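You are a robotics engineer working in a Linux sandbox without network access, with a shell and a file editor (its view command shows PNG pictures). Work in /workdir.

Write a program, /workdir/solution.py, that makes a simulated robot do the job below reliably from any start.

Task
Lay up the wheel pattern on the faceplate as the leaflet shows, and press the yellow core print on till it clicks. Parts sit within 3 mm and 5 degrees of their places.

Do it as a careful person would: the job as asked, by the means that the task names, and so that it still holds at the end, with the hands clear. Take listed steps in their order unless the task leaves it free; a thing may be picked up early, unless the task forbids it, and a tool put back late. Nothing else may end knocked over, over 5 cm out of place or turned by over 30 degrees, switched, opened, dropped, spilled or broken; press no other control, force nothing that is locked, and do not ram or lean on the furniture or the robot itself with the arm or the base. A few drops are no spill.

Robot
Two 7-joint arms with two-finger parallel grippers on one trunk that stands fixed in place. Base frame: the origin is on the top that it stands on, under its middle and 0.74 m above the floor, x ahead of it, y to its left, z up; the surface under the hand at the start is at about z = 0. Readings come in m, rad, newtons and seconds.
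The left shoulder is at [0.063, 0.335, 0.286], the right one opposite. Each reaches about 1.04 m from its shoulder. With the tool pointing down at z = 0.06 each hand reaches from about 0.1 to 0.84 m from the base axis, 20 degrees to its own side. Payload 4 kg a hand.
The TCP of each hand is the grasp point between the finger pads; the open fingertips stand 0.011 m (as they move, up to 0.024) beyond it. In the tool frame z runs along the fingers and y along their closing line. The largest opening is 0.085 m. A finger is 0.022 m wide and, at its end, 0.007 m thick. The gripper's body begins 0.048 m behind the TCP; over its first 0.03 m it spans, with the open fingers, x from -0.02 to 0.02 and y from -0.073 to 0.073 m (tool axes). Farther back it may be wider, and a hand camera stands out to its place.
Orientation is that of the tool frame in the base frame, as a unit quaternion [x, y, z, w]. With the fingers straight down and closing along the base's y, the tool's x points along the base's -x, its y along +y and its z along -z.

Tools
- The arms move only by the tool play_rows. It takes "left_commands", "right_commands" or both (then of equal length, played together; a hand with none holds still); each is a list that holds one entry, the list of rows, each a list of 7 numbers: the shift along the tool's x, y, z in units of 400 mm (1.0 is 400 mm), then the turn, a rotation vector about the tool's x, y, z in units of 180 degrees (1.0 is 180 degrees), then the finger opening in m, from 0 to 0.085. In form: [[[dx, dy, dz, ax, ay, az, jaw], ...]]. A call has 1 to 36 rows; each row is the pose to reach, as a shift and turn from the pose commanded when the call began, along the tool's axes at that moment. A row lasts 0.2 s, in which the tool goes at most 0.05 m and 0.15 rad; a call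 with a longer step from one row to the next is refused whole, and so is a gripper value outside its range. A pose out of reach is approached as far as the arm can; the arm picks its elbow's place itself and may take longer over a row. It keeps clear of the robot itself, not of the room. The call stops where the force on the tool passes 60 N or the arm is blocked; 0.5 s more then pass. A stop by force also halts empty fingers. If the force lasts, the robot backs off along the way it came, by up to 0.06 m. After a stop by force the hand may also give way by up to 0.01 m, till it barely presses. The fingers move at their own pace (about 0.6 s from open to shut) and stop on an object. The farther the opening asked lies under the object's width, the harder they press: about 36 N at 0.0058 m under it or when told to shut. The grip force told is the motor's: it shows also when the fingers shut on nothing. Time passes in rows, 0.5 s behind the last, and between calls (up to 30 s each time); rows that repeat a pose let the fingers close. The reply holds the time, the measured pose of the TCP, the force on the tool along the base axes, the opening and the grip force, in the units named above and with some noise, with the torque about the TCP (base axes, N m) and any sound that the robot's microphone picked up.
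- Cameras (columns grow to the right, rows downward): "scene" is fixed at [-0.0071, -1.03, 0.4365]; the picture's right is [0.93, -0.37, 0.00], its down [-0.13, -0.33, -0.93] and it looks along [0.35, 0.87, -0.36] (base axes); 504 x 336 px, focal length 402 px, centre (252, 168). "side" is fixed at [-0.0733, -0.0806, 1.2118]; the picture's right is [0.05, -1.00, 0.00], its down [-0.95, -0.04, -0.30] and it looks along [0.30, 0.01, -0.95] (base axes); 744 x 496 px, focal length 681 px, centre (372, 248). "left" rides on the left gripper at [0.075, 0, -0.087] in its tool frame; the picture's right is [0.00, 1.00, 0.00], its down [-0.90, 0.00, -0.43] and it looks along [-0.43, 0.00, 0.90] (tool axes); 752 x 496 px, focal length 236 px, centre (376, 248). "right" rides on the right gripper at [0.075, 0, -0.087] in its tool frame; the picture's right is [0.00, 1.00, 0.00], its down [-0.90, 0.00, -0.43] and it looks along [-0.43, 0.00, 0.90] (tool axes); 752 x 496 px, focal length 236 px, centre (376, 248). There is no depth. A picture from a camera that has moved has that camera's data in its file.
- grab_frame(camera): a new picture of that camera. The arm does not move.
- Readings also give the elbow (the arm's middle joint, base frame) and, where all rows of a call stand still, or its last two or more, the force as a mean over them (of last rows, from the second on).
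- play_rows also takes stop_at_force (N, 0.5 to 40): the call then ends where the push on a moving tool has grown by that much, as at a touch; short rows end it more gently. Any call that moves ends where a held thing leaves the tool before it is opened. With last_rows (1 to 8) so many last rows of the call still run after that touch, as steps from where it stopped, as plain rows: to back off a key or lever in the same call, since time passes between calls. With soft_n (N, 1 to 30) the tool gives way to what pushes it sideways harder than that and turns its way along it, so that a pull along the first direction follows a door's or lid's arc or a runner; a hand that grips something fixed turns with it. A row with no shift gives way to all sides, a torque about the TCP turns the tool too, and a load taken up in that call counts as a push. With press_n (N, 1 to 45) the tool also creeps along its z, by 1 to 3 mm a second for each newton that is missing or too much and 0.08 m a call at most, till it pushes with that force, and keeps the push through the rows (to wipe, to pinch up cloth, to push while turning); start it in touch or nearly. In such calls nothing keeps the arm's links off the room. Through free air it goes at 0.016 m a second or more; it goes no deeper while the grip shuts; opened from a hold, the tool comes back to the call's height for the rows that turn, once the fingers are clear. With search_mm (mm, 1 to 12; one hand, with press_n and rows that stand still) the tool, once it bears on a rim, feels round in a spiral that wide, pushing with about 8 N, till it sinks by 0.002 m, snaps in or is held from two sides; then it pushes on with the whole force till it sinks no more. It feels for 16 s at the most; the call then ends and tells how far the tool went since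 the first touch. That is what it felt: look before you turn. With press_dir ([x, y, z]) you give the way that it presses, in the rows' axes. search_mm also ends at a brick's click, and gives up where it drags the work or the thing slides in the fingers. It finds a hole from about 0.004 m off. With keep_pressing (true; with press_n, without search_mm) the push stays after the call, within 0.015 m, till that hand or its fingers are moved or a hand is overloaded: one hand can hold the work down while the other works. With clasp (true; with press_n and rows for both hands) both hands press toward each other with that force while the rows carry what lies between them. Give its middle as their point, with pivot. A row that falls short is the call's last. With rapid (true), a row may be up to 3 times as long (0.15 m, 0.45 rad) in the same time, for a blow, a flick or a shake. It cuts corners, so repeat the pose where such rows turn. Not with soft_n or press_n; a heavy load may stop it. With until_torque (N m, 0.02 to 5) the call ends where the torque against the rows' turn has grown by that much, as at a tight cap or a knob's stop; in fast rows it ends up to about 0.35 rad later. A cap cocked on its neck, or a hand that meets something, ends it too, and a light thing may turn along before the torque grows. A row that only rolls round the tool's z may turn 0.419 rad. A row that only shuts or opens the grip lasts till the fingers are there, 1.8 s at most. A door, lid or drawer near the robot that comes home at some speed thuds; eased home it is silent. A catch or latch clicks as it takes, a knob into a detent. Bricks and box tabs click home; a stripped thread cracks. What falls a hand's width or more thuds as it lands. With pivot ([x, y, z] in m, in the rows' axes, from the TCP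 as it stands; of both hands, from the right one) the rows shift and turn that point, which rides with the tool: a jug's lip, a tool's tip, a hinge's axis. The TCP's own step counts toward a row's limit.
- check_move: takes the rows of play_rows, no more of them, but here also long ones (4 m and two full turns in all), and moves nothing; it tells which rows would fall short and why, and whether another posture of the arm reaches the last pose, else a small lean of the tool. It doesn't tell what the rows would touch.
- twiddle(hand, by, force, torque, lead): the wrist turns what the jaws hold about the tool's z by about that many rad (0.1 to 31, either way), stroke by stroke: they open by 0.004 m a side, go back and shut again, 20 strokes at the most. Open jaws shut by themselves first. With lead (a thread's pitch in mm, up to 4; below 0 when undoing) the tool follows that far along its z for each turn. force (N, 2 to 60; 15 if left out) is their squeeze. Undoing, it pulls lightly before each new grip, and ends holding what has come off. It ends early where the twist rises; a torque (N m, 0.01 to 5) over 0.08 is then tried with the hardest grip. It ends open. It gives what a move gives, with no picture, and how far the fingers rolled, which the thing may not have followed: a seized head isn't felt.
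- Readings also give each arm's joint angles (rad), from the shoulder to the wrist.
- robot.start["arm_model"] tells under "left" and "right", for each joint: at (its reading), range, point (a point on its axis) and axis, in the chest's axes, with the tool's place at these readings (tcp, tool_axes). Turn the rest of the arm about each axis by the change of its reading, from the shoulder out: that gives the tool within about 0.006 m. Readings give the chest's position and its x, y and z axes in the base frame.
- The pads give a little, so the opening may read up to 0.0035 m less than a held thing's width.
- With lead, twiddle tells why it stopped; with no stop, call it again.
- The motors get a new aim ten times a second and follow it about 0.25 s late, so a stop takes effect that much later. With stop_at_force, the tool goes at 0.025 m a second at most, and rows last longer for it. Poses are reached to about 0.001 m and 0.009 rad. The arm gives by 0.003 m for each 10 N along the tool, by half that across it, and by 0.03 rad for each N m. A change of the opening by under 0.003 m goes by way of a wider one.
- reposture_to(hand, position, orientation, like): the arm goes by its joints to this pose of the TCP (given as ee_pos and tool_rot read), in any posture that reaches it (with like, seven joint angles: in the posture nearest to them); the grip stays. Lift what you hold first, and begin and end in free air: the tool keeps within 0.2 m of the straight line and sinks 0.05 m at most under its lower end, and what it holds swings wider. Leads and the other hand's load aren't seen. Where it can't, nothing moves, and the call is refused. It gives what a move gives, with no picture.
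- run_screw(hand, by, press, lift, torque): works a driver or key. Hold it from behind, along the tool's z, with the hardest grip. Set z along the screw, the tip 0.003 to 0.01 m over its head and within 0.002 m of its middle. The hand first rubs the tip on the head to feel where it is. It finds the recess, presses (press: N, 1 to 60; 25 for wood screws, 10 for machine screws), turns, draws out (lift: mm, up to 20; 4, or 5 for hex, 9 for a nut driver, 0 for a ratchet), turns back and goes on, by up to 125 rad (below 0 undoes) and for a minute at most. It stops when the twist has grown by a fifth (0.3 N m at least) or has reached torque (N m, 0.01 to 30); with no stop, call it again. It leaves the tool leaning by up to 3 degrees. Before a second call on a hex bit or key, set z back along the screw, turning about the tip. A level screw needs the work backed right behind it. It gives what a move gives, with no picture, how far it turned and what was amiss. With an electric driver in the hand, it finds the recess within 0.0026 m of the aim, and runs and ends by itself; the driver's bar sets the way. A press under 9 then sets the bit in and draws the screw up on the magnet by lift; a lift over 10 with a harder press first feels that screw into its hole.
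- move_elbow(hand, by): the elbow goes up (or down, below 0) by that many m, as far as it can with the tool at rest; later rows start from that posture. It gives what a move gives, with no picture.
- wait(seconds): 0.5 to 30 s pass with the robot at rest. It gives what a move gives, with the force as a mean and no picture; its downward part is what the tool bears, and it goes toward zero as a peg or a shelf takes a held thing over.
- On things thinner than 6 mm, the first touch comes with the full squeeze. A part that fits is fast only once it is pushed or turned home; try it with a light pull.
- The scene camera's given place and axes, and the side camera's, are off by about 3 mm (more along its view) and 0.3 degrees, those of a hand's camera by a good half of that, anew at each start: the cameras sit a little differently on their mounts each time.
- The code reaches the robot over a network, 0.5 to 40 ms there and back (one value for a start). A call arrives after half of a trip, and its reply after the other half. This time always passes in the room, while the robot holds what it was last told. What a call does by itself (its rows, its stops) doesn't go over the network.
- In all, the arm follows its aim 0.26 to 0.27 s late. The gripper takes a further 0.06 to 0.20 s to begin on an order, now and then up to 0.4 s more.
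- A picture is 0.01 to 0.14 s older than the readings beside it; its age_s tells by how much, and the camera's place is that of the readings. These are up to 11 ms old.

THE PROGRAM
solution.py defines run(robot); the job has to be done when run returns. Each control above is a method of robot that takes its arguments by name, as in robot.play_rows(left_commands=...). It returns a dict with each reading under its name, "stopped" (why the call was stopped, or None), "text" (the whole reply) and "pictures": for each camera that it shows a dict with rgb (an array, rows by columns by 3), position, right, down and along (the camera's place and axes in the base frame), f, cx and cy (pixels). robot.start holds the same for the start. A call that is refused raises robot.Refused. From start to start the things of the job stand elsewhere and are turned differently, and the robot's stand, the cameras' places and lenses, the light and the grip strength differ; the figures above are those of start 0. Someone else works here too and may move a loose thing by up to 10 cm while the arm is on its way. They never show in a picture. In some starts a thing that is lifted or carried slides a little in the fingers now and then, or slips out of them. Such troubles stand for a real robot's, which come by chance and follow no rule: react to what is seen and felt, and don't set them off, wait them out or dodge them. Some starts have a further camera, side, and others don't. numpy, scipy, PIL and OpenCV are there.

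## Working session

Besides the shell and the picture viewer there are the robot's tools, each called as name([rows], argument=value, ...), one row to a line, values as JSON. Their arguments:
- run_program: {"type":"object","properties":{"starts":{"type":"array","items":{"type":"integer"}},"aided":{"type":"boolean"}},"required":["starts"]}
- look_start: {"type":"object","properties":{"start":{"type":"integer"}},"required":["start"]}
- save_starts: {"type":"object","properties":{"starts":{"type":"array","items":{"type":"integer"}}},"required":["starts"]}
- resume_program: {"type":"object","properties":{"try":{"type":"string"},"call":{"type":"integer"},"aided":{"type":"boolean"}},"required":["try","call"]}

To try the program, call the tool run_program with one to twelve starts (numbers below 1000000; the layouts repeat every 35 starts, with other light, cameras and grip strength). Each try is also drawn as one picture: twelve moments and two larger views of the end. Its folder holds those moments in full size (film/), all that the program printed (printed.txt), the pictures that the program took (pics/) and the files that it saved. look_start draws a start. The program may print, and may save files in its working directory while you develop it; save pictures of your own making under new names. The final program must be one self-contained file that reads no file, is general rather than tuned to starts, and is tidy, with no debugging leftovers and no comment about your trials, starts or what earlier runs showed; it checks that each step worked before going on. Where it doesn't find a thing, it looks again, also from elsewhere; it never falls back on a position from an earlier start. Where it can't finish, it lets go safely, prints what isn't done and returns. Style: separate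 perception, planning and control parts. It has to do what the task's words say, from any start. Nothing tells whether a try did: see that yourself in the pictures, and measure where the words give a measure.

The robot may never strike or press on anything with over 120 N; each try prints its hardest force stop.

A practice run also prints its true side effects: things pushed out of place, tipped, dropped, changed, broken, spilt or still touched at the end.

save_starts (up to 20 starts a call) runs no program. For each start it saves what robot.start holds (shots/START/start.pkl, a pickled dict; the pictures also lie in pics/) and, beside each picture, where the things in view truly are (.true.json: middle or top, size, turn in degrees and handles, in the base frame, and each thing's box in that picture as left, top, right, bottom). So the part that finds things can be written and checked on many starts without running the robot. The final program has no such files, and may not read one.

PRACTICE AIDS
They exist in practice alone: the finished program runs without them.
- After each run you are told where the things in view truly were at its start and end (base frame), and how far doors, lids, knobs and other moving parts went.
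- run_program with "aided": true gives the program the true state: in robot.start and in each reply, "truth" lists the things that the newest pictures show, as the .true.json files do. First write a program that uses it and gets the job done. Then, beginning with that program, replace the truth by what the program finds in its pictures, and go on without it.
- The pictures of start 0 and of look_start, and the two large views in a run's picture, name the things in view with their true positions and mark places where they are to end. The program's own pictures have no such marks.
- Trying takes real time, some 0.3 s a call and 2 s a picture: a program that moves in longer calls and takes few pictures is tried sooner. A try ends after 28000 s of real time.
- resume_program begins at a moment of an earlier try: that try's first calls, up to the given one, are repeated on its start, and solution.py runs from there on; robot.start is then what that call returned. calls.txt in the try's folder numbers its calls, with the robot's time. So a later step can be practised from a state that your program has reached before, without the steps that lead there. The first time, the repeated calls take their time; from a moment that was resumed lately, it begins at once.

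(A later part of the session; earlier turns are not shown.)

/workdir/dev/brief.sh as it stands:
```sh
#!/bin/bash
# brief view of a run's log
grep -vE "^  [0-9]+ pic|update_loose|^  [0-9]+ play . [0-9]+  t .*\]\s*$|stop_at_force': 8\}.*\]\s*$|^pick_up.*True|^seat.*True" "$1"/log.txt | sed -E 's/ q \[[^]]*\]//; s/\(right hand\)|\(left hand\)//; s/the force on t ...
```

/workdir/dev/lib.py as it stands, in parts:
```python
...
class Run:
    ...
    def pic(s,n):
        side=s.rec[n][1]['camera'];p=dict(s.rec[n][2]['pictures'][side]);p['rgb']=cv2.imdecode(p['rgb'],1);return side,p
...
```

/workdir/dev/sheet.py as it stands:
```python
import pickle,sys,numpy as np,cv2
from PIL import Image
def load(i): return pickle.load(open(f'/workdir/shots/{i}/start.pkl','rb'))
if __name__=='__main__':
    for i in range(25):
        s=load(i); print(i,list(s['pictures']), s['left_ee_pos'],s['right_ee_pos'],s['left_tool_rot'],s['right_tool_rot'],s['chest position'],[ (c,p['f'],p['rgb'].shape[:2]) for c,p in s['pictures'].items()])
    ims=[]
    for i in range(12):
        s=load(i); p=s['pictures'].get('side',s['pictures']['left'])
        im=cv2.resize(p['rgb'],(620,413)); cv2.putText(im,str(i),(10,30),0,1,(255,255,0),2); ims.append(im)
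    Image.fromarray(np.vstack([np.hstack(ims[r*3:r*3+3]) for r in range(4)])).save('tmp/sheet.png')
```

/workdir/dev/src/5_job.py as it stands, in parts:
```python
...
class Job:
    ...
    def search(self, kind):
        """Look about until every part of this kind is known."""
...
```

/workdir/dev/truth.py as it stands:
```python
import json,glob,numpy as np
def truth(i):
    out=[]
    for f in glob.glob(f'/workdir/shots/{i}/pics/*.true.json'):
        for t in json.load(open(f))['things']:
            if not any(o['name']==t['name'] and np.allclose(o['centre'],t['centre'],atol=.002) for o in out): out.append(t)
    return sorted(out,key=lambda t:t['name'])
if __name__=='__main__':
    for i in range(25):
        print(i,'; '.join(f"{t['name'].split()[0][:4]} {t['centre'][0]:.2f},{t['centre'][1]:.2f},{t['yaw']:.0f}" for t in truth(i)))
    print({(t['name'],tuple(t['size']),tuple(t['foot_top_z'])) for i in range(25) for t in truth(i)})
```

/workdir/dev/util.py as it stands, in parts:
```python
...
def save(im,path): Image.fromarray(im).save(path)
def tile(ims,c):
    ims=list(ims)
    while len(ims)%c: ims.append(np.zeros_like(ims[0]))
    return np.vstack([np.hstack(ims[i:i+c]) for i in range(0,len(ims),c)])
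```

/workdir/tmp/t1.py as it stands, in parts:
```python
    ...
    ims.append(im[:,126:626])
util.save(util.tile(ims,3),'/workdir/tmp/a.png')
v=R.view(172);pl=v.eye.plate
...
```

```bash
cd /workdir; cat dev/src/3_planning.py; cat dev/lib.py dev/util.py
```

```text
# ======================================================================================
# Planning
# ======================================================================================

SIDES = {"left": 1, "right": -1}                            # with the sign of the outward azimuth
WRIST = np.array([0.0, 0.0, -0.31])                         # the wrist's centre in the tool frame
WRIST_NEAREST, WRIST_FARTHEST = 0.255, 0.715                # from the shoulder
TWIST_LIMIT, AZIMUTH_LIMIT = np.radians(150), np.radians(125)
HOVER = 0.05                                                # over a part, to look before gripping it
APPROACH_PLAY, RELEASE_PLAY = 0.016, 0.009                  # how much wider than the part the fingers open
ROUTE_MARGIN, PARTS_TOP = 0.02, 0.028


# ---- the arm's reach

def to_polar(pose, shoulder):
    """The wrist's azimuth and radius about the shoulder, the tool's twist against the arm, its lean and height."""
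    x, y, _ = place(pose, WRIST) - shoulder
    yaw, lean = yaw_and_lean(pose)
    return np.array([np.arctan2(y, x), np.hypot(x, y), wrap(yaw - np.arctan2(y, x)), *lean, pose[2, 3]])


def from_polar(polar, shoulder):
    azimuth, radius, twist, *lean, height = polar
    pose = tool_pose((0.0, 0.0, height), azimuth + twist, lean)
    pose[:2, 3] = arc(radius, azimuth, shoulder[:2]) - (pose[:3, :3] @ WRIST)[:2]
    return pose


def strain(poses, shoulder):
    """How awkward each tool pose is for the arm; infinite where it is out of reach."""
    wrists = poses[:, :3, 3] + poses[:, :3, :3] @ WRIST - shoulder
    azimuths, reaches = np.arctan2(wrists[:, 1], wrists[:, 0]), norm(wrists)
    twists = wrap(np.arctan2(poses[:, 1, 0] + poses[:, 0, 1], poses[:, 0, 0] - poses[:, 1, 1]) - azimuths)
    spare = np.minimum.reduce([reaches - WRIST_NEAREST, WRIST_FARTHEST - reaches, norm(wrists[:, :2]) - 0.2,
                               0.3 * (AZIMUTH_LIMIT - np.abs(azimuths))])
    inward = np.maximum(-azimuths * np.sign(shoulder[1]) - 1.2, 0)
    cost = 0.4 * (twists / TWIST_LIMIT) ** 4 + 0.6 * np.exp(-np.abs(spare) / 0.02) + 0.5 * reaches + 2 * inward
    return np.where((spare > 0) & (np.abs(twists) < TWIST_LIMIT), cost, np.inf)


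# ---- clearance

@functools.cache
def hand_body(opening):
    """Balls that stand for the hand, as rows of x, y, z and radius in the tool frame."""
    half, tip = opening / 2, fingertip_reach(opening)
    sections = np.array([                                   # z, half the width in x, inner y, outer y
        (-0.1, 0.028, 0.0, 0.062), (-0.078, 0.02, 0.0, 0.0635 + 0.25 * half),
        (-0.048, 0.02, 0.55 * half, 0.055 + 0.35 * half), (tip - 0.037, 0.018, half, half + 0.03),
        (tip - 0.026, 0.0135, half, half + 0.016), (tip - 0.018, 0.011, half, half + 0.008),
        (tip, 0.011, half, half + 0.007)])
    balls = []
    for z in np.r_[tip - np.array([0, 0.006, 0.012, 0.018, 0.025, 0.032, 0.039]), np.linspace(-0.034, -0.1, 6)]:
        width, inner, outer = (np.interp(z, sections[:, 0], column) for column in sections.T[1:])
        xs, ys = np.linspace(-width, width, 4), np.linspace(inner, outer, 2 + int((outer - inner) / 0.013))
        balls += [(x, side * y, z, 0.0) for x in xs for y in ys for side in (-1, 1)
                  if abs(x) == width or y in (inner, outer)]
    balls += [(x, y, -0.053, 0.005) for x in (-0.015, -0.005, 0.005, 0.015) for y in np.linspace(-0.025, 0.025, 6)]
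    balls += [(0.0, 0.0, z, 0.05) for z in np.linspace(-0.125, -0.33, 9)]
    balls += [(0.075, 0.0, -0.09, 0.024), (0.052, 0.0, -0.11, 0.022)]                   # the hand camera
    balls += [(0.055, y, -0.16, 0.028) for y in (-0.027, 0.0, 0.027)]                   # the wrist's camera
    return np.array(balls)


def body_holding(opening, kind, held):
    """The hand's body with a part, whose pose in the tool frame is held."""
    return np.vstack([hand_body(opening), at_height(place(held, kind.shape.corners), 0.0)])


def clearance(scene, poses, body, ignore=(), floor=-0.01):
    """For each tool pose, the smallest gap between the body and the scene or a level floor."""
    points = poses[:, None, :3, 3] + body[:, :3] @ poses[:, :3, :3].transpose(0, 2, 1)
    return (np.minimum(scene.distance(points, ignore), points[..., 2] - floor) - body[:, 3]).min(1)


def routes(scene, side, start, goal, body, ignore=(), stay_low=False):
    """Clear ways for the tool from start to goal, as lists of poses, the best first.

    The wrist swings about the shoulder, on a plain or a bulging arc, and rises only as far as it must.
    """
    shoulder = scene.shoulders[side]
    first, last = to_polar(start, shoulder), to_polar(goal, shoulder)
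    count = int(max(np.abs(last - first) / (0.06, 0.03, 0.13, 0.1, 0.1, 0.04))) + 3
    shares = np.linspace(0, 1, count)
    end_gaps = clearance(scene, np.array([start, goal]), body, ignore, PARTS_TOP)

    def way(bulge):
        polars = first + np.outer(shares, last - first)
        polars[:, 1] += bulge * np.sin(PI * shares)
        if stay_low:
            polars[:, 5] = min(first[5], last[5])
        poses = np.array([from_polar(polar, shoulder) for polar in polars])
        travelled = np.r_[0, np.cumsum(norm(np.diff(poses[:, :2, 3], axis=0)) + 0.002)]
        needed = np.minimum(np.minimum(end_gaps[0] + 0.2 * travelled, end_gaps[1] + 0.2 * (travelled[-1] - travelled)),
                            ROUTE_MARGIN) - 0.001
        blocked = np.full(count, True)
        while blocked.any() and poses[:, 2, 3].max() < 0.42:
            blocked[blocked] = clearance(scene, poses[blocked], body, ignore, PARTS_TOP) < needed[blocked]
            poses[blocked, 2, 3] += 0.01 + 0.1 * poses[blocked, 2, 3]
        heights = maximum_filter1d(poses[:, 2, 3], 3) if stay_low else poses[:, 2, 3]
        poses[:, 2, 3] = np.minimum(np.maximum.accumulate(heights), np.maximum.accumulate(heights[::-1])[::-1])
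        reachable = np.isfinite(strain(poses, shoulder))
        if blocked.any() or not (reachable.all() or not reachable[0] and reachable[reachable.argmax():].all()):
            return None
        return poses[:, 2, 3].max() - max(first[5], last[5]), [*poses, goal]

    detours = []
    for bulge in (0.0, -0.04, 0.04, -0.09, 0.09, -0.15, 0.15, -0.22):
        found = way(bulge)
        if found and found[0] < 0.05:
            yield found[1]
        elif found:
            detours.append(found)
    yield from (poses for _, poses in sorted(detours, key=lambda found: found[0]))


# ---- grips

@dataclass(eq=False)
class Grip:
    tool: np.ndarray        # the tool's pose in the part's frame
    width: float
    cost: float


@functools.cache
def grips_for(kind):
    """Ways to hold a part: across a segment, on the cross's middle or an arm, or across a round part."""
    if kind in SEGMENTS:
        spots = [(arc(PIN_CIRCLE, angle, RING_CENTRE), angle + side * PI / 2, RING_OUTER - RING_INNER, 3 * abs(angle))
                 for angle in np.radians([0, -12, 12, -23, 23, -34, 34]) for side in (-1, 1)]
    elif kind is CROSS:
        spots = [((0.0, 0.0), PI / 4, 0.046, 0.0)] + [((0.037, 0.0), yaw, 0.017, 2.0) for yaw in (0.0, PI)]
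    else:
        spots = [((0.0, 0.0), 0.0, 2 * kind.shape.radii[0], 0.0)]
    gap = 0.002 if kind.shape.height < 0.02 else 0.004 if kind in SEGMENTS else 0.007    # fingertips over the underside
    grips = []
    for (centre, yaw, width, cost), lean in itertools.product(spots, np.radians([0, 10, 20, 30, 40, -10, -20, -30])):
        tool = tool_pose((*centre, (gap + kind.shape.height) / 2), yaw, (0.0, lean))
        lowest = fingertip_reach(width) * np.cos(lean) + 0.011 * abs(np.sin(lean))
        tool[:3, 3] -= tool[:3, 2] * (gap + lowest - tool[2, 3]) / np.cos(lean)
        grips.append(Grip(tool, width, cost + (1.5 if lean > 0 else -3) * lean))
    return grips


def same_poses(kind, pose):
    """The poses in which the part looks as it does in this one."""
    return [pose @ level_frame(0, 0, 0, yaw) for yaw in np.arange(0, 2 * PI - 1e-6, kind.symmetry or PI / 12)]


def free_seats(scene, kind):
    """The poses on the faceplate where a part of this kind is still wanted."""
    seats = [scene.plate @ level_frame(0, 0, kind.level, angle) for angle in kind.seat_angles]
    if kind in SEGMENTS:
        seats = [seat @ level_frame(PIN_CIRCLE, 0, 0) for seat in seats]
    return [seat for seat in seats
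            if not any(part.kind is kind and norm(part.pose[:3, 3] - seat[:3, 3]) < 0.03 for part in scene.laid)]


@dataclass(eq=False)
class Stance:
    """A hand at a part, about to grip it or to let it go."""
    side: str
    grip: Grip
    part: Part
    pose: np.ndarray        # the part's
    play: float
    cost: float = 0.0

    @property
    def tool(self):
        return self.pose @ self.grip.tool

    @property
    def opening(self):
        return self.grip.width + self.play


def workable(scene, stances):
    """The stances that are in reach and clear of the scene, with their costs."""
    kept = []
    for (side, opening, part), group in itertools.groupby(stances, lambda s: (s.side, s.opening, s.part)):
        group = list(group)
        tools = np.array([stance.tool for stance in group])
        costs = sum(strain(raised(tools, height), scene.shoulders[side]) for height in (0.0, HOVER)) / 2
        for height, least, weight in ((0.0, 0.0015, 0.0), (0.008, 0.003, 3.0), (HOVER, 0.003, 3.0)):
            live = np.isfinite(costs)
            gaps = clearance(scene, raised(tools[live], height), hand_body(opening), [part])
            costs[live] += np.where(gaps > least, weight * np.exp(-np.abs(gaps) / 0.004), np.inf)
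        kept += [replace(stance, cost=cost) for stance, cost in zip(group, costs) if np.isfinite(cost)]
    return kept


def stances_at(scene, part, poses, play, holds=None):
    """Workable stances at a part in any of these poses. holds limits the pairs of side and grip."""
    holds = holds or list(itertools.product(SIDES, grips_for(part.kind)))
    poses = [same for pose in poses for same in same_poses(part.kind, pose)]
    return workable(scene, [Stance(side, grip, part, pose, play) for side, grip in holds for pose in poses])


def holds_of(stances):
    return list(dict.fromkeys((stance.side, stance.grip) for stance in stances))


def pair_up(picks, puts, busy_side=None):
    """Transfers as (cost, pick, put), each with one hand and one grip, the cheapest first."""
    by_hold = {}
    for put in puts:
        by_hold.setdefault((put.side, put.grip), []).append(put)
    pairs = [(pick.cost + put.cost + pick.grip.cost + 0.1 * (pick.side != busy_side)
              + 0.04 * abs(wrap(yaw_of(put.pose) - yaw_of(pick.pose))), pick, put)
             for pick in picks for put in by_hold.get((pick.side, pick.grip), ())]
    return sorted(pairs, key=lambda pair: pair[0])


def resting_poses(scene, part):
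    """Free places on the bench where a part can wait for another grip, the roomiest for both arms first."""
    spots = at_height(np.mgrid[0.15:0.65:0.04, -0.6:0.61:0.04].reshape(2, -1).T, 0.012)
    room = np.minimum(scene.distance(spots, [part]), 0.07)
    stretch = np.max([np.abs(norm(spots[:, :2] - shoulder[:2]) - 0.45) for shoulder in scene.shoulders.values()], 0)
    for spot in spots[np.argsort(stretch - 5 * room)]:
        for yaw in np.arange(0, part.kind.symmetry or 1e-3, PI / 6):
            pose = level_frame(spot[0], spot[1], 0.0, yaw)
            if scene.distance(place(pose, part.kind.shape.corners), [part]).min() > 0.025:
                yield pose


def transfers(scene, kind, busy_side):
    """Ways to bring a part of this kind nearer its seat, as chains of stances, the best first.

    A chain is a pick and a put on the seat or, where no grip suits both, a pick and a put
    on the bench, followed by the pick and put that will finish it.
    """
    parts = [part for part in scene.loose if part.kind is kind]
    picks = [stance for part in parts for stance in stances_at(scene, part, [part.pose], APPROACH_PLAY)]
    seats = stances_at(scene, Part(kind, scene.plate), free_seats(scene, kind), RELEASE_PLAY)
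    direct = pair_up(picks, seats, busy_side)
    yield from (pair[1:] for pair in direct if pair[0] < 4.5)
    chains = [(cost - 2.5, pick, put) for cost, pick, put in direct if cost >= 4.5]
    for part in parts if seats else ():
        own = [pick for pick in picks if pick.part is part]
        for pose in itertools.islice(resting_poses(scene, part), 60 if own else 0):
            puts = stances_at(scene, part, [pose], RELEASE_PLAY, holds_of(own))
            onward = pair_up(stances_at(scene, part, [pose], APPROACH_PLAY, holds_of(seats)) if puts else [], seats)
            chains += [(first[0] + second[0], *first[1:], *second[1:])
                       for first in pair_up(own, puts)[:6] for second in onward[:6]]
    yield from (chain[1:] for chain in sorted(chains, key=lambda chain: chain[0]))


# ---- places to look from

def station(scene, side, outward, twist=0.0):
    """A high tool pose that overlooks the bench; outward is the arm's azimuth toward its own side."""
    return from_polar((SIDES[side] * outward, 0.37, twist, 0.0, 0.2, 0.35), scene.shoulders[side])


def viewpoints(scene, side, target, distance, twists):
    """Tool poses whose camera sees the target from this distance, with about these twists; the best first."""
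    offset = target - scene.shoulders[side]
    sight = CAMERA_MOUNT[:3, 3] + distance * np.array([-0.15, 0.0, 0.99])
    leans = list(itertools.product(np.radians([0, -12, 12, -24, 24]), repeat=2))
    poses = np.array([tool_pose((0, 0, 0), np.arctan2(offset[1], offset[0]) + twist, lean)
                      for twist in twists for lean in leans])
    poses[:, :3, 3] = target - poses[:, :3, :3] @ sight
    costs = strain(poses, scene.shoulders[side]) + 2 * np.arccos(np.clip(-poses[:, 2, 2], -1, 1))
    costs[clearance(scene, poses, hand_body(FULL_OPENING), floor=PARTS_TOP) < ROUTE_MARGIN] = np.inf
    return [poses[k] for k in np.argsort(costs) if np.isfinite(costs[k])]
import glob,sys
sys.path.insert(0,'/workdir/dev')
SRC='\n\n'.join(open(f).read() for f in sorted(glob.glob('/workdir/dev/src/*.py')))
open('/workdir/tmp/all.py','w').write(SRC)
exec(compile(SRC,'/workdir/tmp/all.py','exec'))
from truth import truth
from sheet import load
import util,time,pickle,json
np.set_printoptions(suppress=True,precision=4,linewidth=170)
NAME={'notched pine segment':PINE_SEGMENT,'mahogany segment':MAHOGANY_SEGMENT,'spoke cross':CROSS,'low hub':LOW_HUB,'tall hub':TALL_HUB,'core print':CORE_PRINT}
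PAL=np.array([(60,90,200),(160,160,160),(240,210,120),(130,60,30),(255,0,0),(255,255,0),(0,200,0),(0,0,0)],np.uint8)
PLATES={0:(.35,-.1),1:(.35,-.2),2:(.35,0),3:(.25,0.05),4:(.35,.2),5:(.35,0),6:(.25,.3),7:(.35,.1),8:(.35,.05),9:(.35,0),10:(.35,-.2),11:(.35,0),12:(.3,.15),13:(.35,.2),14:(.35,-.3),15:(.35,.1),16:(.35,.1),17:(.35,0),18:(.35,.2),19:(.35,0),20:(.35,.1),21:(.35,.05),22:(.35,.05),23:(.35,0),24:(.35,-.2)}
def true_part(t):
    k=NAME[t['name']]; R=turn((0,0,np.radians(t['yaw'])))
    return Part(k,frame(np.array(t['centre'])-R@k.shape.middle,R))
def true_scene(i):
    T=truth(i);L=[t for t in T if t['name']=='leaflet'][0]
    sc=Scene({'left':np.array([.06,.33,.286]),'right':np.array([.06,-.33,.286])})
    sc.plate=level_frame(*PLATES[i],PLATE_TOP); sc.wall=PLATES[i][0]+.428
    sc.leaflet=level_frame(*L['centre'][:2],0,np.radians(L['yaw']+90))@level_frame(-.093,0,0)
    sc.planks=[(level_frame(*t['centre'][:2],0,np.radians(t['yaw'])),.135,.04) for t in T if 'plank' in t['name']]
    sc.loose=[true_part(t) for t in T if t['name'] in NAME]
    return sc
def overlay(view,parts,im=None,col=(0,255,0)):
    im=view.rgb.astype(np.uint8).copy() if im is None else im
    for p in parts:
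        for u in view.project(part_edges(view,p)[0]): cv2.circle(im,tuple(np.int32(np.clip(u,-9,999)+.5)),0,col,-1)
    return im
class Run:
    def __init__(s,name):
        d=glob.glob(f'/workdir/runs/{name:03d}_*')[0] if isinstance(name,int) else name
        s.rec=pickle.load(open(d+'/rec.pkl','rb'));s.eyes={'left':Eye(),'right':Eye()}
        s.pics=[n for n,(a,k,r) in enumerate(s.rec) if a=='grab_frame']
        for side in s.eyes:
            first=[n for n in s.pics if s.rec[n][1]['camera']==side]
            if first: s.view(first[0])
    def pic(s,n):
        side=s.rec[n][1]['camera'];p=dict(s.rec[n][2]['pictures'][side]);p['rgb']=cv2.imdecode(p['rgb'],1);return side,p
    def reading(s,n,key):
        return next(s.rec[m][2][key] for m in range(n,-1,-1) if isinstance(s.rec[m][2],dict) and key in s.rec[m][2])
    def view(s,n):
        side,p=s.pic(n);return View(p,s.eyes[side],s.reading(n,side+'_width'))
import json,numpy as np,cv2,pickle
from PIL import Image
def pic(path):
    p=json.load(open(path+'.json'))
    for k in ('position','right','down','along'): p[k]=np.array(p[k],float)
    p['rgb']=np.array(Image.open(path+'.png').convert('RGB'))
    return p
def proj(p,X):
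    d=np.asarray(X)-p['position']
    z=d@p['along']
    return np.stack([p['cx']+p['f']*(d@p['right'])/z,p['cy']+p['f']*(d@p['down'])/z],-1)
def ray(p,u,v):
    return p['along']+p['right']*(u-p['cx'])/p['f']+p['down']*(v-p['cy'])/p['f']
def hit(p,u,v,z):
    d=ray(p,u,v); return p['position']+d*(z-p['position'][2])/d[2]
def rect(p,c,half,z,res):
    n=int(2*half/res); g=(np.arange(n)-(n-1)/2)*res
    X=np.stack(np.broadcast_arrays(c[0]-g[:,None],c[1]-g[None,:],z),-1)
    uv=(proj(p,X)-0.5).astype(np.float32)
    return cv2.remap(p['rgb'],uv[...,0],uv[...,1],cv2.INTER_CUBIC)
def grid(im,half,res,step=0.01):
    im=im.copy();n=im.shape[0]
    for k in range(-int(half/step),int(half/step)+1):
        a=int(round((n-1)/2+k*step/res))
        for j in range(-int(half/step),int(half/step)+1):
            b=int(round((n-1)/2+j*step/res))
            cv2.circle(im,(a,b),1 if (k%5 or j%5) else 2,(0,255,0),-1)
    return im
def save(im,path): Image.fromarray(im).save(path)
def tile(ims,c):
    ims=list(ims)
    while len(ims)%c: ims.append(np.zeros_like(ims[0]))
    return np.vstack([np.hstack(ims[i:i+c]) for i in range(0,len(ims),c)])
```

```bash
cd /workdir; dev/brief.sh runs/009_start7 230; cat runs/009_start7/printed.txt
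```

```text
find_fixtures [0.8s] (True, 0.78, ([0.352, 0.1  , 0.028]), ([0.556, 0.148]), [(([ 0.714, -0.418]), 0.13, 0.05)])
calibrate [1.2s] (0.99, ([0.351 , 0.0994, 0.028 ]), 0.04, ([ 1.9,  1. , -0.8,  0.1,  0. ,  0. ]))
  26 repo l 0  t 58.4 [0.2161, 0.7044, 0.35] w 0.085 F [0.1, 0.2, 1.0]  
calibrate [1.3s] (0.99, ([0.3504, 0.1001, 0.028 ]), 0.03, ([-0.7, -0.1, -0.5, -0.1,  0.1, -0. ]))
choose [0.8s] ('low hub', [('right', 0.2, ([ 0.359, -0.305,  0.024]), ([25., -0.,  0.])), ('right', 0.5, ([0.35 , 0.1  , 0.052]), ([-26.,   0.,   0.]))], 0.0)
find_held_part [0.0s] [ 0.4  0.3 -0.   0.4 -0.1  0. ]
  51 play r 15 {'stop_at_force': 7} t 101.2 [0.3499, 0.1004, 0.1045] w 0.042 F [-2.4, -1.6, 0.7] stopped in row 5 : FORCE
  52 play r 23 {'press_n': 5, 'press_dir': [0.004008901119434678, -0.007202432519662302, 0.9999660262616998]} t 106.4 [0.3499, 0.1004, 0.1043] w 0.042 F [-2.8, -3.0, 4.4]  
find_held_part [0.0s] [ -0.5   0.   -1.9  -0.1 -18.3  -0.2]
  58 play r 15 {'stop_at_force': 7} t 114.6 [0.3446, 0.0969, 0.0527] w 0.042 F [0.0, -1.1, 1.2] stopped in row 15 : FORCE
  59 play r 23 {'press_n': 5, 'press_dir': [-0.3189684329763623, 0.0004923278903749967, 0.9477652116309462]} t 119.7 [0.3443, 0.0971, 0.0526] w 0.042 F [-1.3, -2.2, 7.0]  
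find_held_part [0.0s] [-0.8  0.   0.7 -0.  -2.4 -0.1]
  65 play r 15 {'stop_at_force': 7} t 128.7 [0.3437, 0.0969, 0.0528] w 0.042 F [0.0, -2.1, 1.1] stopped in row 15 : FORCE
  66 play r 23 {'press_n': 5, 'press_dir': [-0.3539401400077139, -0.0005515576507640896, 0.9352679151320642]} t 133.8 [0.3439, 0.0969, 0.0528] w 0.042 F [-0.4, -1.1, 4.5]  
seat [0.6s] False
Not done: no way to put the part down
```

```bash
cd /workdir; sed -n '/^choose/,$p' runs/009_start7/log.txt | cut -c1-260; ls runs/009_start7 runs/009_start7/pics | head -50
```

```text
choose [0.8s] ('low hub', [('right', 0.2, array([ 0.359, -0.305,  0.024]), array([25., -0.,  0.])), ('right', 0.5, array([0.35 , 0.1  , 0.052]), array([-26.,   0.,   0.]))], 0.0)
  39 play r 3  t 82.8 [0.3685, 0.0612, 0.1484] w 0.0606 F [0.3, 0.2, 0.0] q [ 0.4  0.8 -0.9  1.5  0.7  1.1  0.6]  
  41 play r 16  t 86.6 [0.3601, -0.3048, 0.0754] w 0.0606 F [0.5, -0.5, 0.2] q [-0.3  0.5 -0.5  2.3  0.5  0.5 -0.1]  
  42 pic right
update_loose_parts [0.3s] spok 0.314,0.566,6; pine 0.177,0.310,-1; pine 0.332,0.336,-172; pine 0.428,0.284,-175; maho 0.151,-0.077,-69; maho 0.292,-0.076,8; maho 0.391,-0.118,10; pine 0.198,0.140,19; maho 0.484,-0.114,-2; tall 0.143,-0.257,0; core 0.508,-0.234
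  43 play r 4  t 88.3 [0.3574, -0.3043, 0.0426] w 0.0606 F [0.2, 0.4, 0.0] q [-0.2  0.6 -0.4  2.3  0.6  0.4 -0.2]  
  44 play r 5 {'stop_at_force': 8} t 89.9 [0.3579, -0.3061, 0.0237] w 0.0598 F [-0.2, -0.3, 0.6] q [-0.2  0.6 -0.3  2.3  0.7  0.3 -0.2]  
  45 play r 3  t 91.4 [0.3578, -0.3061, 0.0236] w 0.0434 F [0.0, 0.4, -0.5] q [-0.2  0.6 -0.3  2.3  0.7  0.3 -0.2]  
  46 play r 5  t 93.0 [0.3578, -0.3043, 0.0744] w 0.0434 F [0.1, 0.6, -0.3] q [-0.3  0.5 -0.5  2.3  0.5  0.5 -0.1]  
pick_up [0.5s] True
  48 play r 23  t 98.2 [0.3493, 0.0997, 0.1376] w 0.0434 F [0.7, -0.5, 0.4] q [ 0.7  0.7 -0.5  1.5  0.4  1.  -0.8]  
  49 pic right
find_held_part [0.0s] [ 0.4  0.3 -0.   0.4 -0.1  0. ]
  50 play r 4  t 99.7 [0.3505, 0.0999, 0.1181] w 0.0434 F [0.0, 0.4, -0.3] q [ 0.7  0.8 -0.5  1.5  0.4  1.  -0.8]  
  51 play r 15 {'stop_at_force': 7} t 101.2 [0.3499, 0.1004, 0.1045] w 0.042 F [-2.4, -1.6, 0.7] q [ 0.7  0.8 -0.5  1.5  0.4  1.  -0.8] stopped in row 5 (right hand): the force on the tool changed by as much as was asked; the commanded pose now l 
  52 play r 23 {'press_n': 5, 'press_dir': [0.004008901119434678, -0.007202432519662302, 0.9999660262616998]} t 106.4 [0.3499, 0.1004, 0.1043] w 0.042 F [-2.8, -3.0, 4.4] q [ 0.7  0.8 -0.5  1.5  0.4  1.  -0.8]  
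  53 play r 5  t 107.9 [0.3496, 0.1006, 0.137] w 0.042 F [-0.1, 0.5, 0.2] q [ 0.7  0.7 -0.5  1.5  0.4  1.  -0.8]  
  55 play r 4  t 109.3 [0.351, 0.1, 0.1383] w 0.042 F [-0.5, 0.3, 0.0] q [ 0.7  0.7 -0.5  1.5  0.4  1.  -0.8]  
  56 pic right
find_held_part [0.0s] [ -0.5   0.   -1.9  -0.1 -18.3  -0.2]
  57 play r 6  t 111.1 [0.3448, 0.0964, 0.1156] w 0.042 F [0.3, -0.6, 0.0] q [ 0.9  0.6 -0.3  1.9  0.7  0.6 -1.1]  
  58 play r 15 {'stop_at_force': 7} t 114.6 [0.3446, 0.0969, 0.0527] w 0.042 F [0.0, -1.1, 1.2] q [ 1.   0.7 -0.2  1.9  0.8  0.4 -1.3] stopped in row 15 (right hand): the force on the tool changed by as much as was asked; the commanded pose now  
  59 play r 23 {'press_n': 5, 'press_dir': [-0.3189684329763623, 0.0004923278903749967, 0.9477652116309462]} t 119.7 [0.3443, 0.0971, 0.0526] w 0.042 F [-1.3, -2.2, 7.0] q [ 1.   0.7 -0.1  1.9  0.8  0.4 -1.3]  
  60 play r 10  t 122.3 [0.3442, 0.0967, 0.1344] w 0.042 F [-0.1, 0.0, -0.1] q [ 0.9  0.5 -0.3  1.8  0.6  0.6 -1.1]  
  62 play r 4  t 123.6 [0.3441, 0.0967, 0.1341] w 0.042 F [0.1, -0.2, -0.7] q [ 0.9  0.5 -0.3  1.8  0.6  0.6 -1.1]  
  63 pic right
find_held_part [0.0s] [-0.8  0.   0.7 -0.  -2.4 -0.1]
  64 play r 4  t 125.1 [0.3453, 0.0969, 0.1149] w 0.042 F [0.1, -0.2, -0.2] q [ 0.9  0.6 -0.2  1.9  0.7  0.5 -1.2]  
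  65 play r 15 {'stop_at_force': 7} t 128.7 [0.3437, 0.0969, 0.0528] w 0.042 F [0.0, -2.1, 1.1] q [ 1.1  0.7 -0.1  1.9  0.8  0.3 -1.4] stopped in row 15 (right hand): the force on the tool changed by as much as was asked; the commanded pose now  
  66 play r 23 {'press_n': 5, 'press_dir': [-0.3539401400077139, -0.0005515576507640896, 0.9352679151320642]} t 133.8 [0.3439, 0.0969, 0.0528] w 0.042 F [-0.4, -1.1, 4.5] q [ 1.1  0.7 -0.1  2.   0.8  0.3 -1.4]  
  67 play r 10  t 136.3 [0.3433, 0.0974, 0.1339] w 0.042 F [-0.2, 0.5, 0.3] q [ 0.9  0.5 -0.3  1.9  0.7  0.5 -1.1]  
seat [0.6s] False
runs/009_start7:
calls.txt
film
film.png
log.txt
pics
printed.txt
rec.pkl
solution.py

runs/009_start7/pics:
000_left.json
000_left.png
000_right.json
000_right.png
000_scene.json
000_scene.png
000_side.json
000_side.png
007_left.json
007_left.png
009_left.json
009_left.png
012_left.json
012_left.png
015_right.json
015_right.png
017_right.json
017_right.png
020_right.json
020_right.png
024_left.json
024_left.png
027_left.json
027_left.png
031_left.json
031_left.png
040_right.json
040_right.png
043_right.json
043_right.png
047_right.json
047_right.png
055_right.json
055_right.png
064_right.json
064_right.png
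072_right.json
072_right.png
081_right.json
```

```bash
cd /workdir; cat > tmp/v1.py <<'E'
import sys; sys.path.insert(0,'/workdir/dev')
from lib import *
R=Run('/workdir/runs/009_start7')
print(R.pics)
ims=[]
for n in R.pics[-5:]:
    side,p=R.pic(n)
    im=p['rgb'][100:400,226:526]
    im=cv2.resize(im,None,fx=1.6,fy=1.6,interpolation=cv2.INTER_CUBIC)
    cv2.putText(im,str(n),(5,20),0,0.7,(0,255,0),2)
    ims.append(im)
util.save(util.tile(ims,3),'/workdir/tmp/a.png')
E
python tmp/v1.py
```

```text
[4, 6, 8, 10, 12, 14, 17, 20, 23, 30, 33, 36, 42, 49, 56, 63]
```

View /workdir/tmp/a.png

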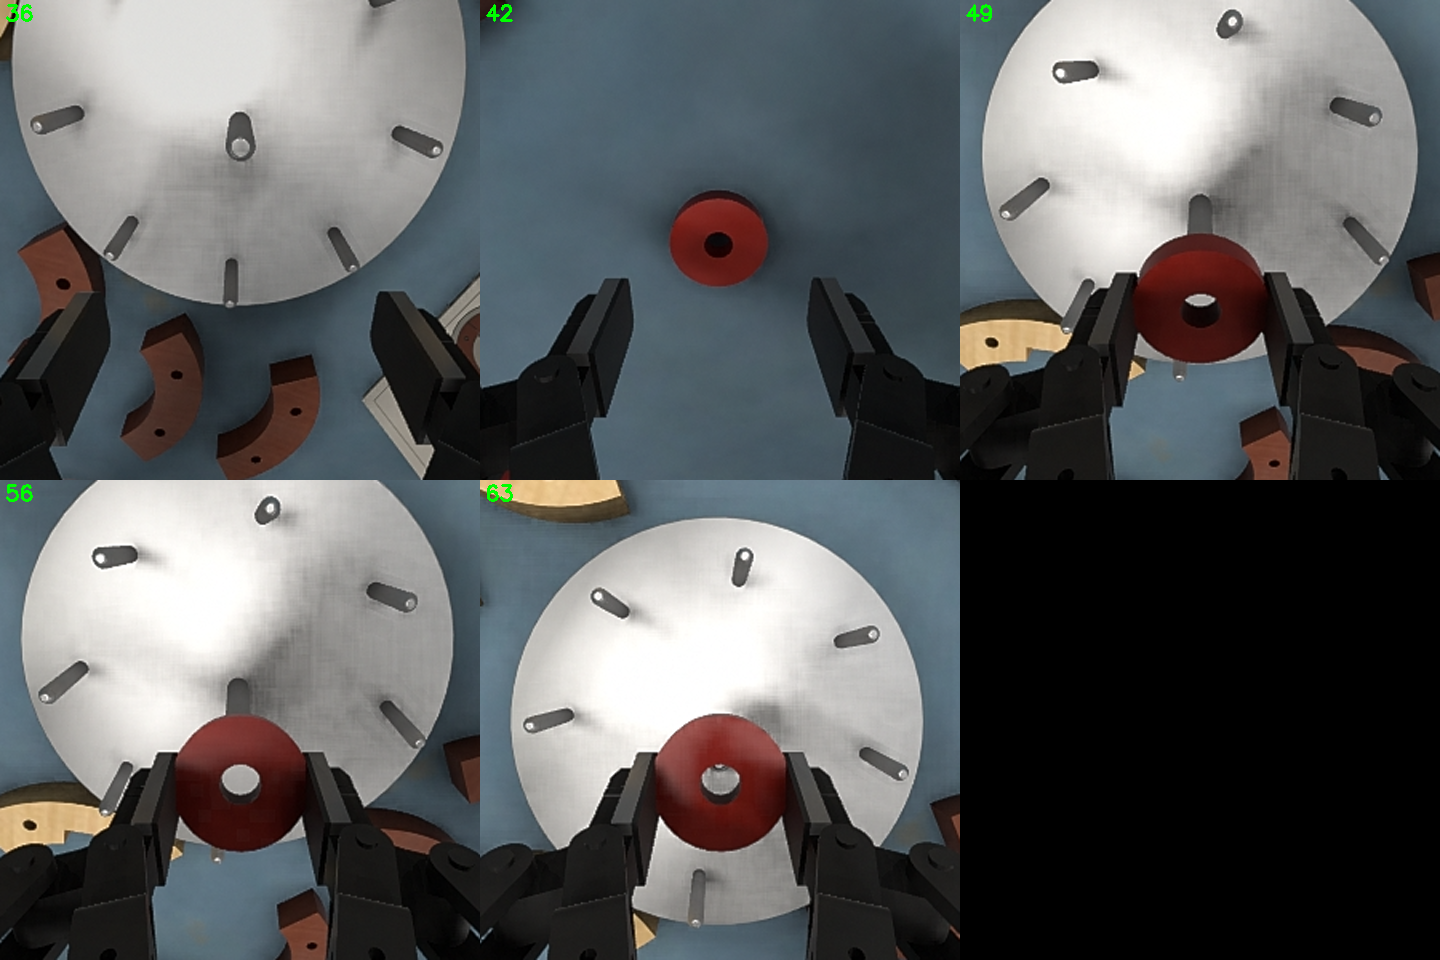

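```bash
cd /workdir; python - <<'E'
import pickle
rec=pickle.load(open('runs/009_start7/rec.pkl','rb'))
for n in (45,46,48,50,51,52,53,58,59,65,66):
    r=rec[n][2]
    print(n,{k:v for k,v in r.items() if k.startswith('right') and 'joint' not in k and 'elbow' not in k}, [ (t['centre'],t.get('yaw'),{k:v for k,v in t.items() if k not in('name','centre','yaw','box','size')}) for t in r.get('truth',[]) if t['name']=='low hub'])
print(rec[51][2]['text'])
E
```

```text
45 {'right_ee_pos': [0.3578, -0.3061, 0.0236], 'right_tool_rot': [0.965, 0.26, 0.0, -0.001], 'right_wrist_force': [0.0, 0.4, -0.5], 'right_mean force': [0.06, -0.13, -0.16], 'right_torque': [-0.03, 0.01, -0.03], 'right_width': 0.0434, 'right_finger_force': 25.9} [([0.359, -0.305, 0.006], 75.0, {'tilt': 1, 'foot_top_z': [0.0, 0.013]})]
46 {'right_ee_pos': [0.3578, -0.3043, 0.0744], 'right_tool_rot': [0.965, 0.26, 0.0, -0.001], 'right_wrist_force': [0.1, 0.6, -0.3], 'right_torque': [-0.01, 0.0, -0.01], 'right_width': 0.0434, 'right_finger_force': 26.0} [([0.359, -0.304, 0.057], 75.0, {'tilt': 1, 'foot_top_z': [0.051, 0.064]})]
48 {'right_ee_pos': [0.3493, 0.0997, 0.1376], 'right_tool_rot': [0.965, 0.26, 0.0, -0.001], 'right_wrist_force': [0.7, -0.5, 0.4], 'right_torque': [0.01, 0.0, 0.02], 'right_width': 0.0434, 'right_finger_force': 25.9} [([0.35, 0.1, 0.12], 75.0, {'tilt': 1, 'foot_top_z': [0.114, 0.127]})]
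50 {'right_ee_pos': [0.3505, 0.0999, 0.1181], 'right_tool_rot': [0.965, 0.26, 0.0, 0.004], 'right_wrist_force': [0.0, 0.4, -0.3], 'right_torque': [0.0, -0.01, 0.02], 'right_width': 0.0434, 'right_finger_force': 25.8} [([0.352, 0.1, 0.101], 75.0, {'tilt': 0, 'foot_top_z': [0.095, 0.107]})]
51 {'right_ee_pos': [0.3499, 0.1004, 0.1045], 'right_tool_rot': [0.966, 0.26, -0.001, 0.004], 'right_wrist_force': [-2.4, -1.6, 0.7], 'right_torque': [-0.01, 0.01, 0.0], 'right_width': 0.042, 'right_finger_force': 30.6} [([0.351, 0.101, 0.088], 67.0, {'tilt': 21, 'foot_top_z': [0.072, 0.104]})]
52 {'right_ee_pos': [0.3499, 0.1004, 0.1043], 'right_tool_rot': [0.966, 0.258, -0.001, 0.006], 'right_wrist_force': [-2.8, -3.0, 4.4], 'right_mean force': [-2.92, -2.19, 4.7], 'right_torque': [0.01, 0.0, -0.01], 'right_width': 0.042, 'right_finger_force': 30.9} [([0.351, 0.101, 0.088], 67.0, {'tilt': 21, 'foot_top_z': [0.071, 0.104]})]
53 {'right_ee_pos': [0.3496, 0.1006, 0.137], 'right_tool_rot': [0.966, 0.258, 0.003, 0.001], 'right_wrist_force': [-0.1, 0.5, 0.2], 'right_torque': [-0.01, -0.04, 0.03], 'right_width': 0.042, 'right_finger_force': 30.8} [([0.351, 0.101, 0.121], 67.0, {'tilt': 20, 'foot_top_z': [0.105, 0.137]})]
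58 {'right_ee_pos': [0.3446, 0.0969, 0.0527], 'right_tool_rot': [0.953, 0.255, 0.156, -0.042], 'right_wrist_force': [0.0, -1.1, 1.2], 'right_torque': [0.03, 0.0, 0.0], 'right_width': 0.042, 'right_finger_force': 30.0} [([0.35, 0.1, 0.037], 65.0, {'tilt': 2, 'foot_top_z': [0.03, 0.044]})]
59 {'right_ee_pos': [0.3443, 0.0971, 0.0526], 'right_tool_rot': [0.954, 0.252, 0.156, -0.041], 'right_wrist_force': [-1.3, -2.2, 7.0], 'right_mean force': [-0.6, -2.17, 5.08], 'right_torque': [-0.03, 0.05, -0.08], 'right_width': 0.042, 'right_finger_force': 31.1} [([0.35, 0.101, 0.037], 65.0, {'tilt': 2, 'foot_top_z': [0.03, 0.044]})]
65 {'right_ee_pos': [0.3437, 0.0969, 0.0528], 'right_tool_rot': [0.951, 0.253, 0.174, -0.046], 'right_wrist_force': [0.0, -2.1, 1.1], 'right_torque': [-0.02, 0.02, 0.0], 'right_width': 0.042, 'right_finger_force': 30.8} [([0.35, 0.101, 0.038], 65.0, {'tilt': 0, 'foot_top_z': [0.031, 0.044]})]
66 {'right_ee_pos': [0.3439, 0.0969, 0.0528], 'right_tool_rot': [0.951, 0.252, 0.174, -0.046], 'right_wrist_force': [-0.4, -1.1, 4.5], 'right_mean force': [-0.73, -2.51, 4.94], 'right_torque': [-0.01, 0.04, -0.05], 'right_width': 0.042, 'right_finger_force': 30.5} [([0.35, 0.101, 0.038], 65.0, {'tilt': 0, 'foot_top_z': [0.031, 0.044]})]
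clock: 101.2
left_ee_pos: [0.2161, 0.7044, 0.3499]
left_tool_rot: [0.519, 0.849, 0.05, -0.086]
left_wrist_force: [0.4, 0.5, -0.4]
left_torque: [-0.01, 0.0, 0.01]
left_width: 0.085
left_finger_force: 0.0
left_joint angles: [-0.991, 0.141, 0.07, 1.587, 0.162, 1.311, -1.018]
left_elbow: [0.0899, 0.3821, 0.7037]
right_ee_pos: [0.3499, 0.1004, 0.1045]
right_tool_rot: [0.966, 0.26, -0.001, 0.004]
right_wrist_force: [-2.4, -1.6, 0.7]
right_torque: [-0.01, 0.01, 0.0]
right_width: 0.042
right_finger_force: 30.6
right_joint angles: [0.681, 0.773, -0.513, 1.511, 0.429, 0.977, -0.791]
right_elbow: [0.2884, -0.1534, 0.5882]
right joints allow a turn about the tool's z of: [3.316, -4.363]
chest position: [0.0, 0.0, 0.2857]
chest axes: [[1.0, 0.0, 0.0], [0.0, 1.0, 0.0], [0.0, 0.0, 1.0]]
stopped in row 5 (right hand): the force on the tool changed by as much as was asked; the commanded pose now lies on the row's line, as far along as the tool got
```

```bash
cd /workdir; cat > dev/events.py <<'E'
"""anomalies in run logs"""
import sys,re,glob,numpy as np
dirs=[d for a in sys.argv[1:] for d in sorted(glob.glob(f'/workdir/runs/{a}*'),key=lambda d:int(d.split('start')[1]))]
for d in dirs:
    L=open(d+'/log.txt').read().splitlines()
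    last=[l for l in L if re.match(r'\s+\d+ (play|repo)',l)][-1]
    print('==',d.split('/')[-1],'calls',last.split()[0],'t',re.search(r' t ([\d.]+)',last)[1],open(d+'/printed.txt').read().strip()[-200:])
    kind='';n=''
    for l in L:
        m=re.match(r'\s+(\d+) ',l)
        if m: n=m[1]
        show=None
        if l.startswith('choose'):
            kind=l.split("'")[1]
            if l.count("'left'")+l.count("'right'")!=2: show=re.sub('array','',l)[:250]
        elif l.startswith('find_held'):
            v=np.array(re.findall(r'-?\d+\.\d*',l.split(']',1)[1]),float)
            if len(v)<6 or np.abs(v[:3]).max()>1.6 or np.abs(v[3:6]).max()>2.5: show=l
        elif l.startswith(('pick_up','seat')) and 'True' not in l: show=l
        elif l.startswith(('!','Traceback')) or 'REFUSED' in l or 'Error' in l: show=l[:250]
        elif m and ' check ' in l[:16]: pass
        elif m and ' play ' in l:
            rows=int(l.split()[3]); s=re.search(r'stopped in row (\d+)',l)
            short=re.sub(r' q \[[^]]*\]|, .press_dir.: \[[^]]*\]|\((left|right) hand\)','',l).replace('the force on the tool changed by as much as was asked','FORCE|').split('|')[0][:230]
            if 'press_n' in l or (s and (int(s[1])<rows-2 or 'stop_at_force' not in l)) or 'reach' in l or ('heard' in l and 'snap' not in l) or 'left the' in l: show=short
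        if show: print('  ',n,kind[:8],show.strip())
E
python dev/events.py 008 009
```

```text
== 008_start0 calls 306 t 556.6 
   152 spoke cr pick_up [0.3s] False
== 008_start1 calls 274 t 444.6 
   53 low hub find_held_part [0.0s] [-1.1  0.1  1.7  0.1 -0.8  0. ]
   190 mahogany find_held_part [0.4s] [ 0.2  0.7  1.7 -0.1 -0.4 -0.4]
   266 core pri find_held_part [0.0s] [ 2.   0.1 -1.2  0.5  1.  -0.1]
== 008_start2 calls 286 t 478.1 
   53 low hub find_held_part [0.0s] [ 0.   0.   1.8  0.3 -0.4  0.3]
   106 pine seg pick_up [0.4s] False
   163 spoke cr 163 play l 23 {'press_n': 5} t 293.4 [0.3526, -0.003, 0.0666] w 0.0473 F [-3.1, 2.9, 4.2]
   238 mahogany find_held_part [0.0s] [-0.7  0.6  1.7 -0.3 -0.3 -0.4]
   261 tall hub find_held_part [0.0s] [-1.9  0.1 -0.4  0.1 -0.1 -0. ]
== 008_start3 calls 305 t 547.0 
   45 low hub pick_up [0.8s] False
   148 pine seg find_held_part [0.0s] [-1.7 -0.4  0.6 -0.  -0.3 -0.3]
   173 spoke cr 173 play l 23 {'press_n': 5} t 326.4 [0.2496, 0.0492, 0.0638] w 0.047 F [0.7, 4.2, 4.8]
   275 tall hub find_held_part [0.0s] [-3.1  0.   1.  -0.2 -0.7 -0. ]
== 009_start4 calls 303 t 492.6 
   44 low hub pick_up [0.4s] False
   60 low hub find_held_part [0.0s] [-0.6 -0.1  2.3 -0.  -1.  -0. ]
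   90 pine seg pick_up [0.3s] False
   140 pine seg find_held_part [0.0s] [-1.4  0.3  2.   0.1  0.1  0.5]
   236 mahogany find_held_part [0.0s] [-0.4  0.4  4.2  0.1 -0.8 -0.3]
== 009_start5 calls 310 t 512.4 
   43 low hub pick_up [0.4s] False
   154 spoke cr 154 play l 13 {'stop_at_force': 7} t 256.9 [0.351, -0.0036, 0.1142] w 0.0468 F [-0.4, 0.4, 0.5] stopped in row 3 : FORCE
   161 spoke cr 161 play l 23 {'press_n': 5} t 269.4 [0.3491, -0.0006, 0.0642] w 0.0468 F [1.7, 1.1, 2.9]
   227 mahogany pick_up [0.4s] False
== 009_start6 calls 343 t 569.0 
   44 low hub pick_up [0.8s] False
   78 pine seg find_held_part [0.2s] [ 6.9  0.2 -0.   0.3  0.  -5.8]
   137 pine seg find_held_part [0.0s] [-1.3 -1.1  0.2  1.9 -0.2  3.3]
   159 spoke cr 159 play l 23 {'press_n': 5} t 285.6 [0.2524, 0.2976, 0.0697] w 0.0467 F [-0.6, 0.3, 4.4]
   163 spoke cr find_held_part [0.0s] [-0.8  0.2 -0.3 -1.  -4.6  0.3]
   165 spoke cr 165 play l 13 {'stop_at_force': 7} t 293.4 [0.25, 0.2987, 0.0844] w 0.0472 F [0.3, 0.2, -1.3] stopped in row 9 : FORCE
   166 spoke cr 166 play l 23 {'press_n': 5} t 296.1 [0.2518, 0.2983, 0.0768] w 0.0472 F [-5.5, -0.3, 4.7]  {'left hand out of reach, approached as far as the arm can': 'row 10 (row 10: joint 4 at its end (1 is at the shoulder); short by 0.001
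   172 spoke cr 172 play l 13 {'stop_at_force': 7} t 303.7 [0.2515, 0.2987, 0.0762] w 0.0472 F [-2.7, -0.7, 0.9]  {'left hand out of reach, approached as far as the arm can': 'row 10 (row 10: joint 4 at its end (1 is at the shoulder); short by
   173 spoke cr 173 play l 23 {'press_n': 5} t 306.3 [0.2516, 0.2987, 0.0712] w 0.0469 F [-7.2, -2.6, 2.1]  {'left hand out of reach, approached as far as the arm can': 'row 10 (row 10: joint 4 at its end (1 is at the shoulder); short by 0.0 m
   174 spoke cr seat [0.8s] False
   186 spoke cr pick_up [0.3s] False
   199 spoke cr pick_up [0.3s] False
   223 mahogany pick_up [0.4s] False
== 009_start7 calls 67 t 136.3 Not done: no way to put the part down
   51 low hub 51 play r 15 {'stop_at_force': 7} t 101.2 [0.3499, 0.1004, 0.1045] w 0.042 F [-2.4, -1.6, 0.7] stopped in row 5 : FORCE
   52 low hub 52 play r 23 {'press_n': 5} t 106.4 [0.3499, 0.1004, 0.1043] w 0.042 F [-2.8, -3.0, 4.4]
   56 low hub find_held_part [0.0s] [ -0.5   0.   -1.9  -0.1 -18.3  -0.2]
   59 low hub 59 play r 23 {'press_n': 5} t 119.7 [0.3443, 0.0971, 0.0526] w 0.042 F [-1.3, -2.2, 7.0]
   66 low hub 66 play r 23 {'press_n': 5} t 133.8 [0.3439, 0.0969, 0.0528] w 0.042 F [-0.4, -1.1, 4.5]
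   67 low hub seat [0.6s] False
== 009_start8 calls 298 t 516.0 
   64 pine seg pick_up [0.5s] False
   104 pine seg find_held_part [0.0s] [ 1.9  0.1  2.4 -0.1 -0.2 -2.4]
   127 pine seg find_held_part [0.0s] [ 0.7  0.5  2.8  0.2  0.2 -0.9]
== 009_start9 calls 321 t 555.3 
   232 mahogany pick_up [0.2s] False
== 009_start10 calls 310 t 525.1 
   46 low hub pick_up [0.4s] False
   121 pine seg pick_up [0.5s] False
   167 pine seg find_held_part [0.0s] [-1.8  0.4 -0.6  0.5 -0.1 -0.8]
   189 spoke cr 189 play l 23 {'press_n': 5} t 345.4 [0.3502, -0.2006, 0.0643] w 0.0465 F [0.1, 2.1, 4.1]
   284 tall hub find_held_part [0.0s] [-2.7 -0.1  0.9 -0.  -0.2  0. ]
== 009_start11 calls 293 t 468.0 
   43 low hub pick_up [1.1s] False
   56 low hub find_held_part [0.0s] [-1.8  0.1 -0.4  0.2 -0.6  0. ]
   97 pine seg find_held_part [0.0s] [-1.9 -0.1  1.1 -0.1 -0.2 -2. ]
   138 pine seg 138 play l 12 {'stop_at_force': 7} t 235.5 [0.3519, -0.0864, 0.0954] w 0.0369 F [-0.1, 0.0, 0.2] stopped in row 4 : FORCE
   175 mahogany pick_up [0.4s] False
   230 mahogany find_held_part [0.0s] [-1.9 -0.4  0.3  0.5 -0.5 -1.2]
   268 tall hub find_held_part [0.0s] [-2.6  0.   0.5  0.   0.   0. ]
   286 core pri find_held_part [0.0s] [-0.3 -0.  -1.8  0.3  1.6  0.3]
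```

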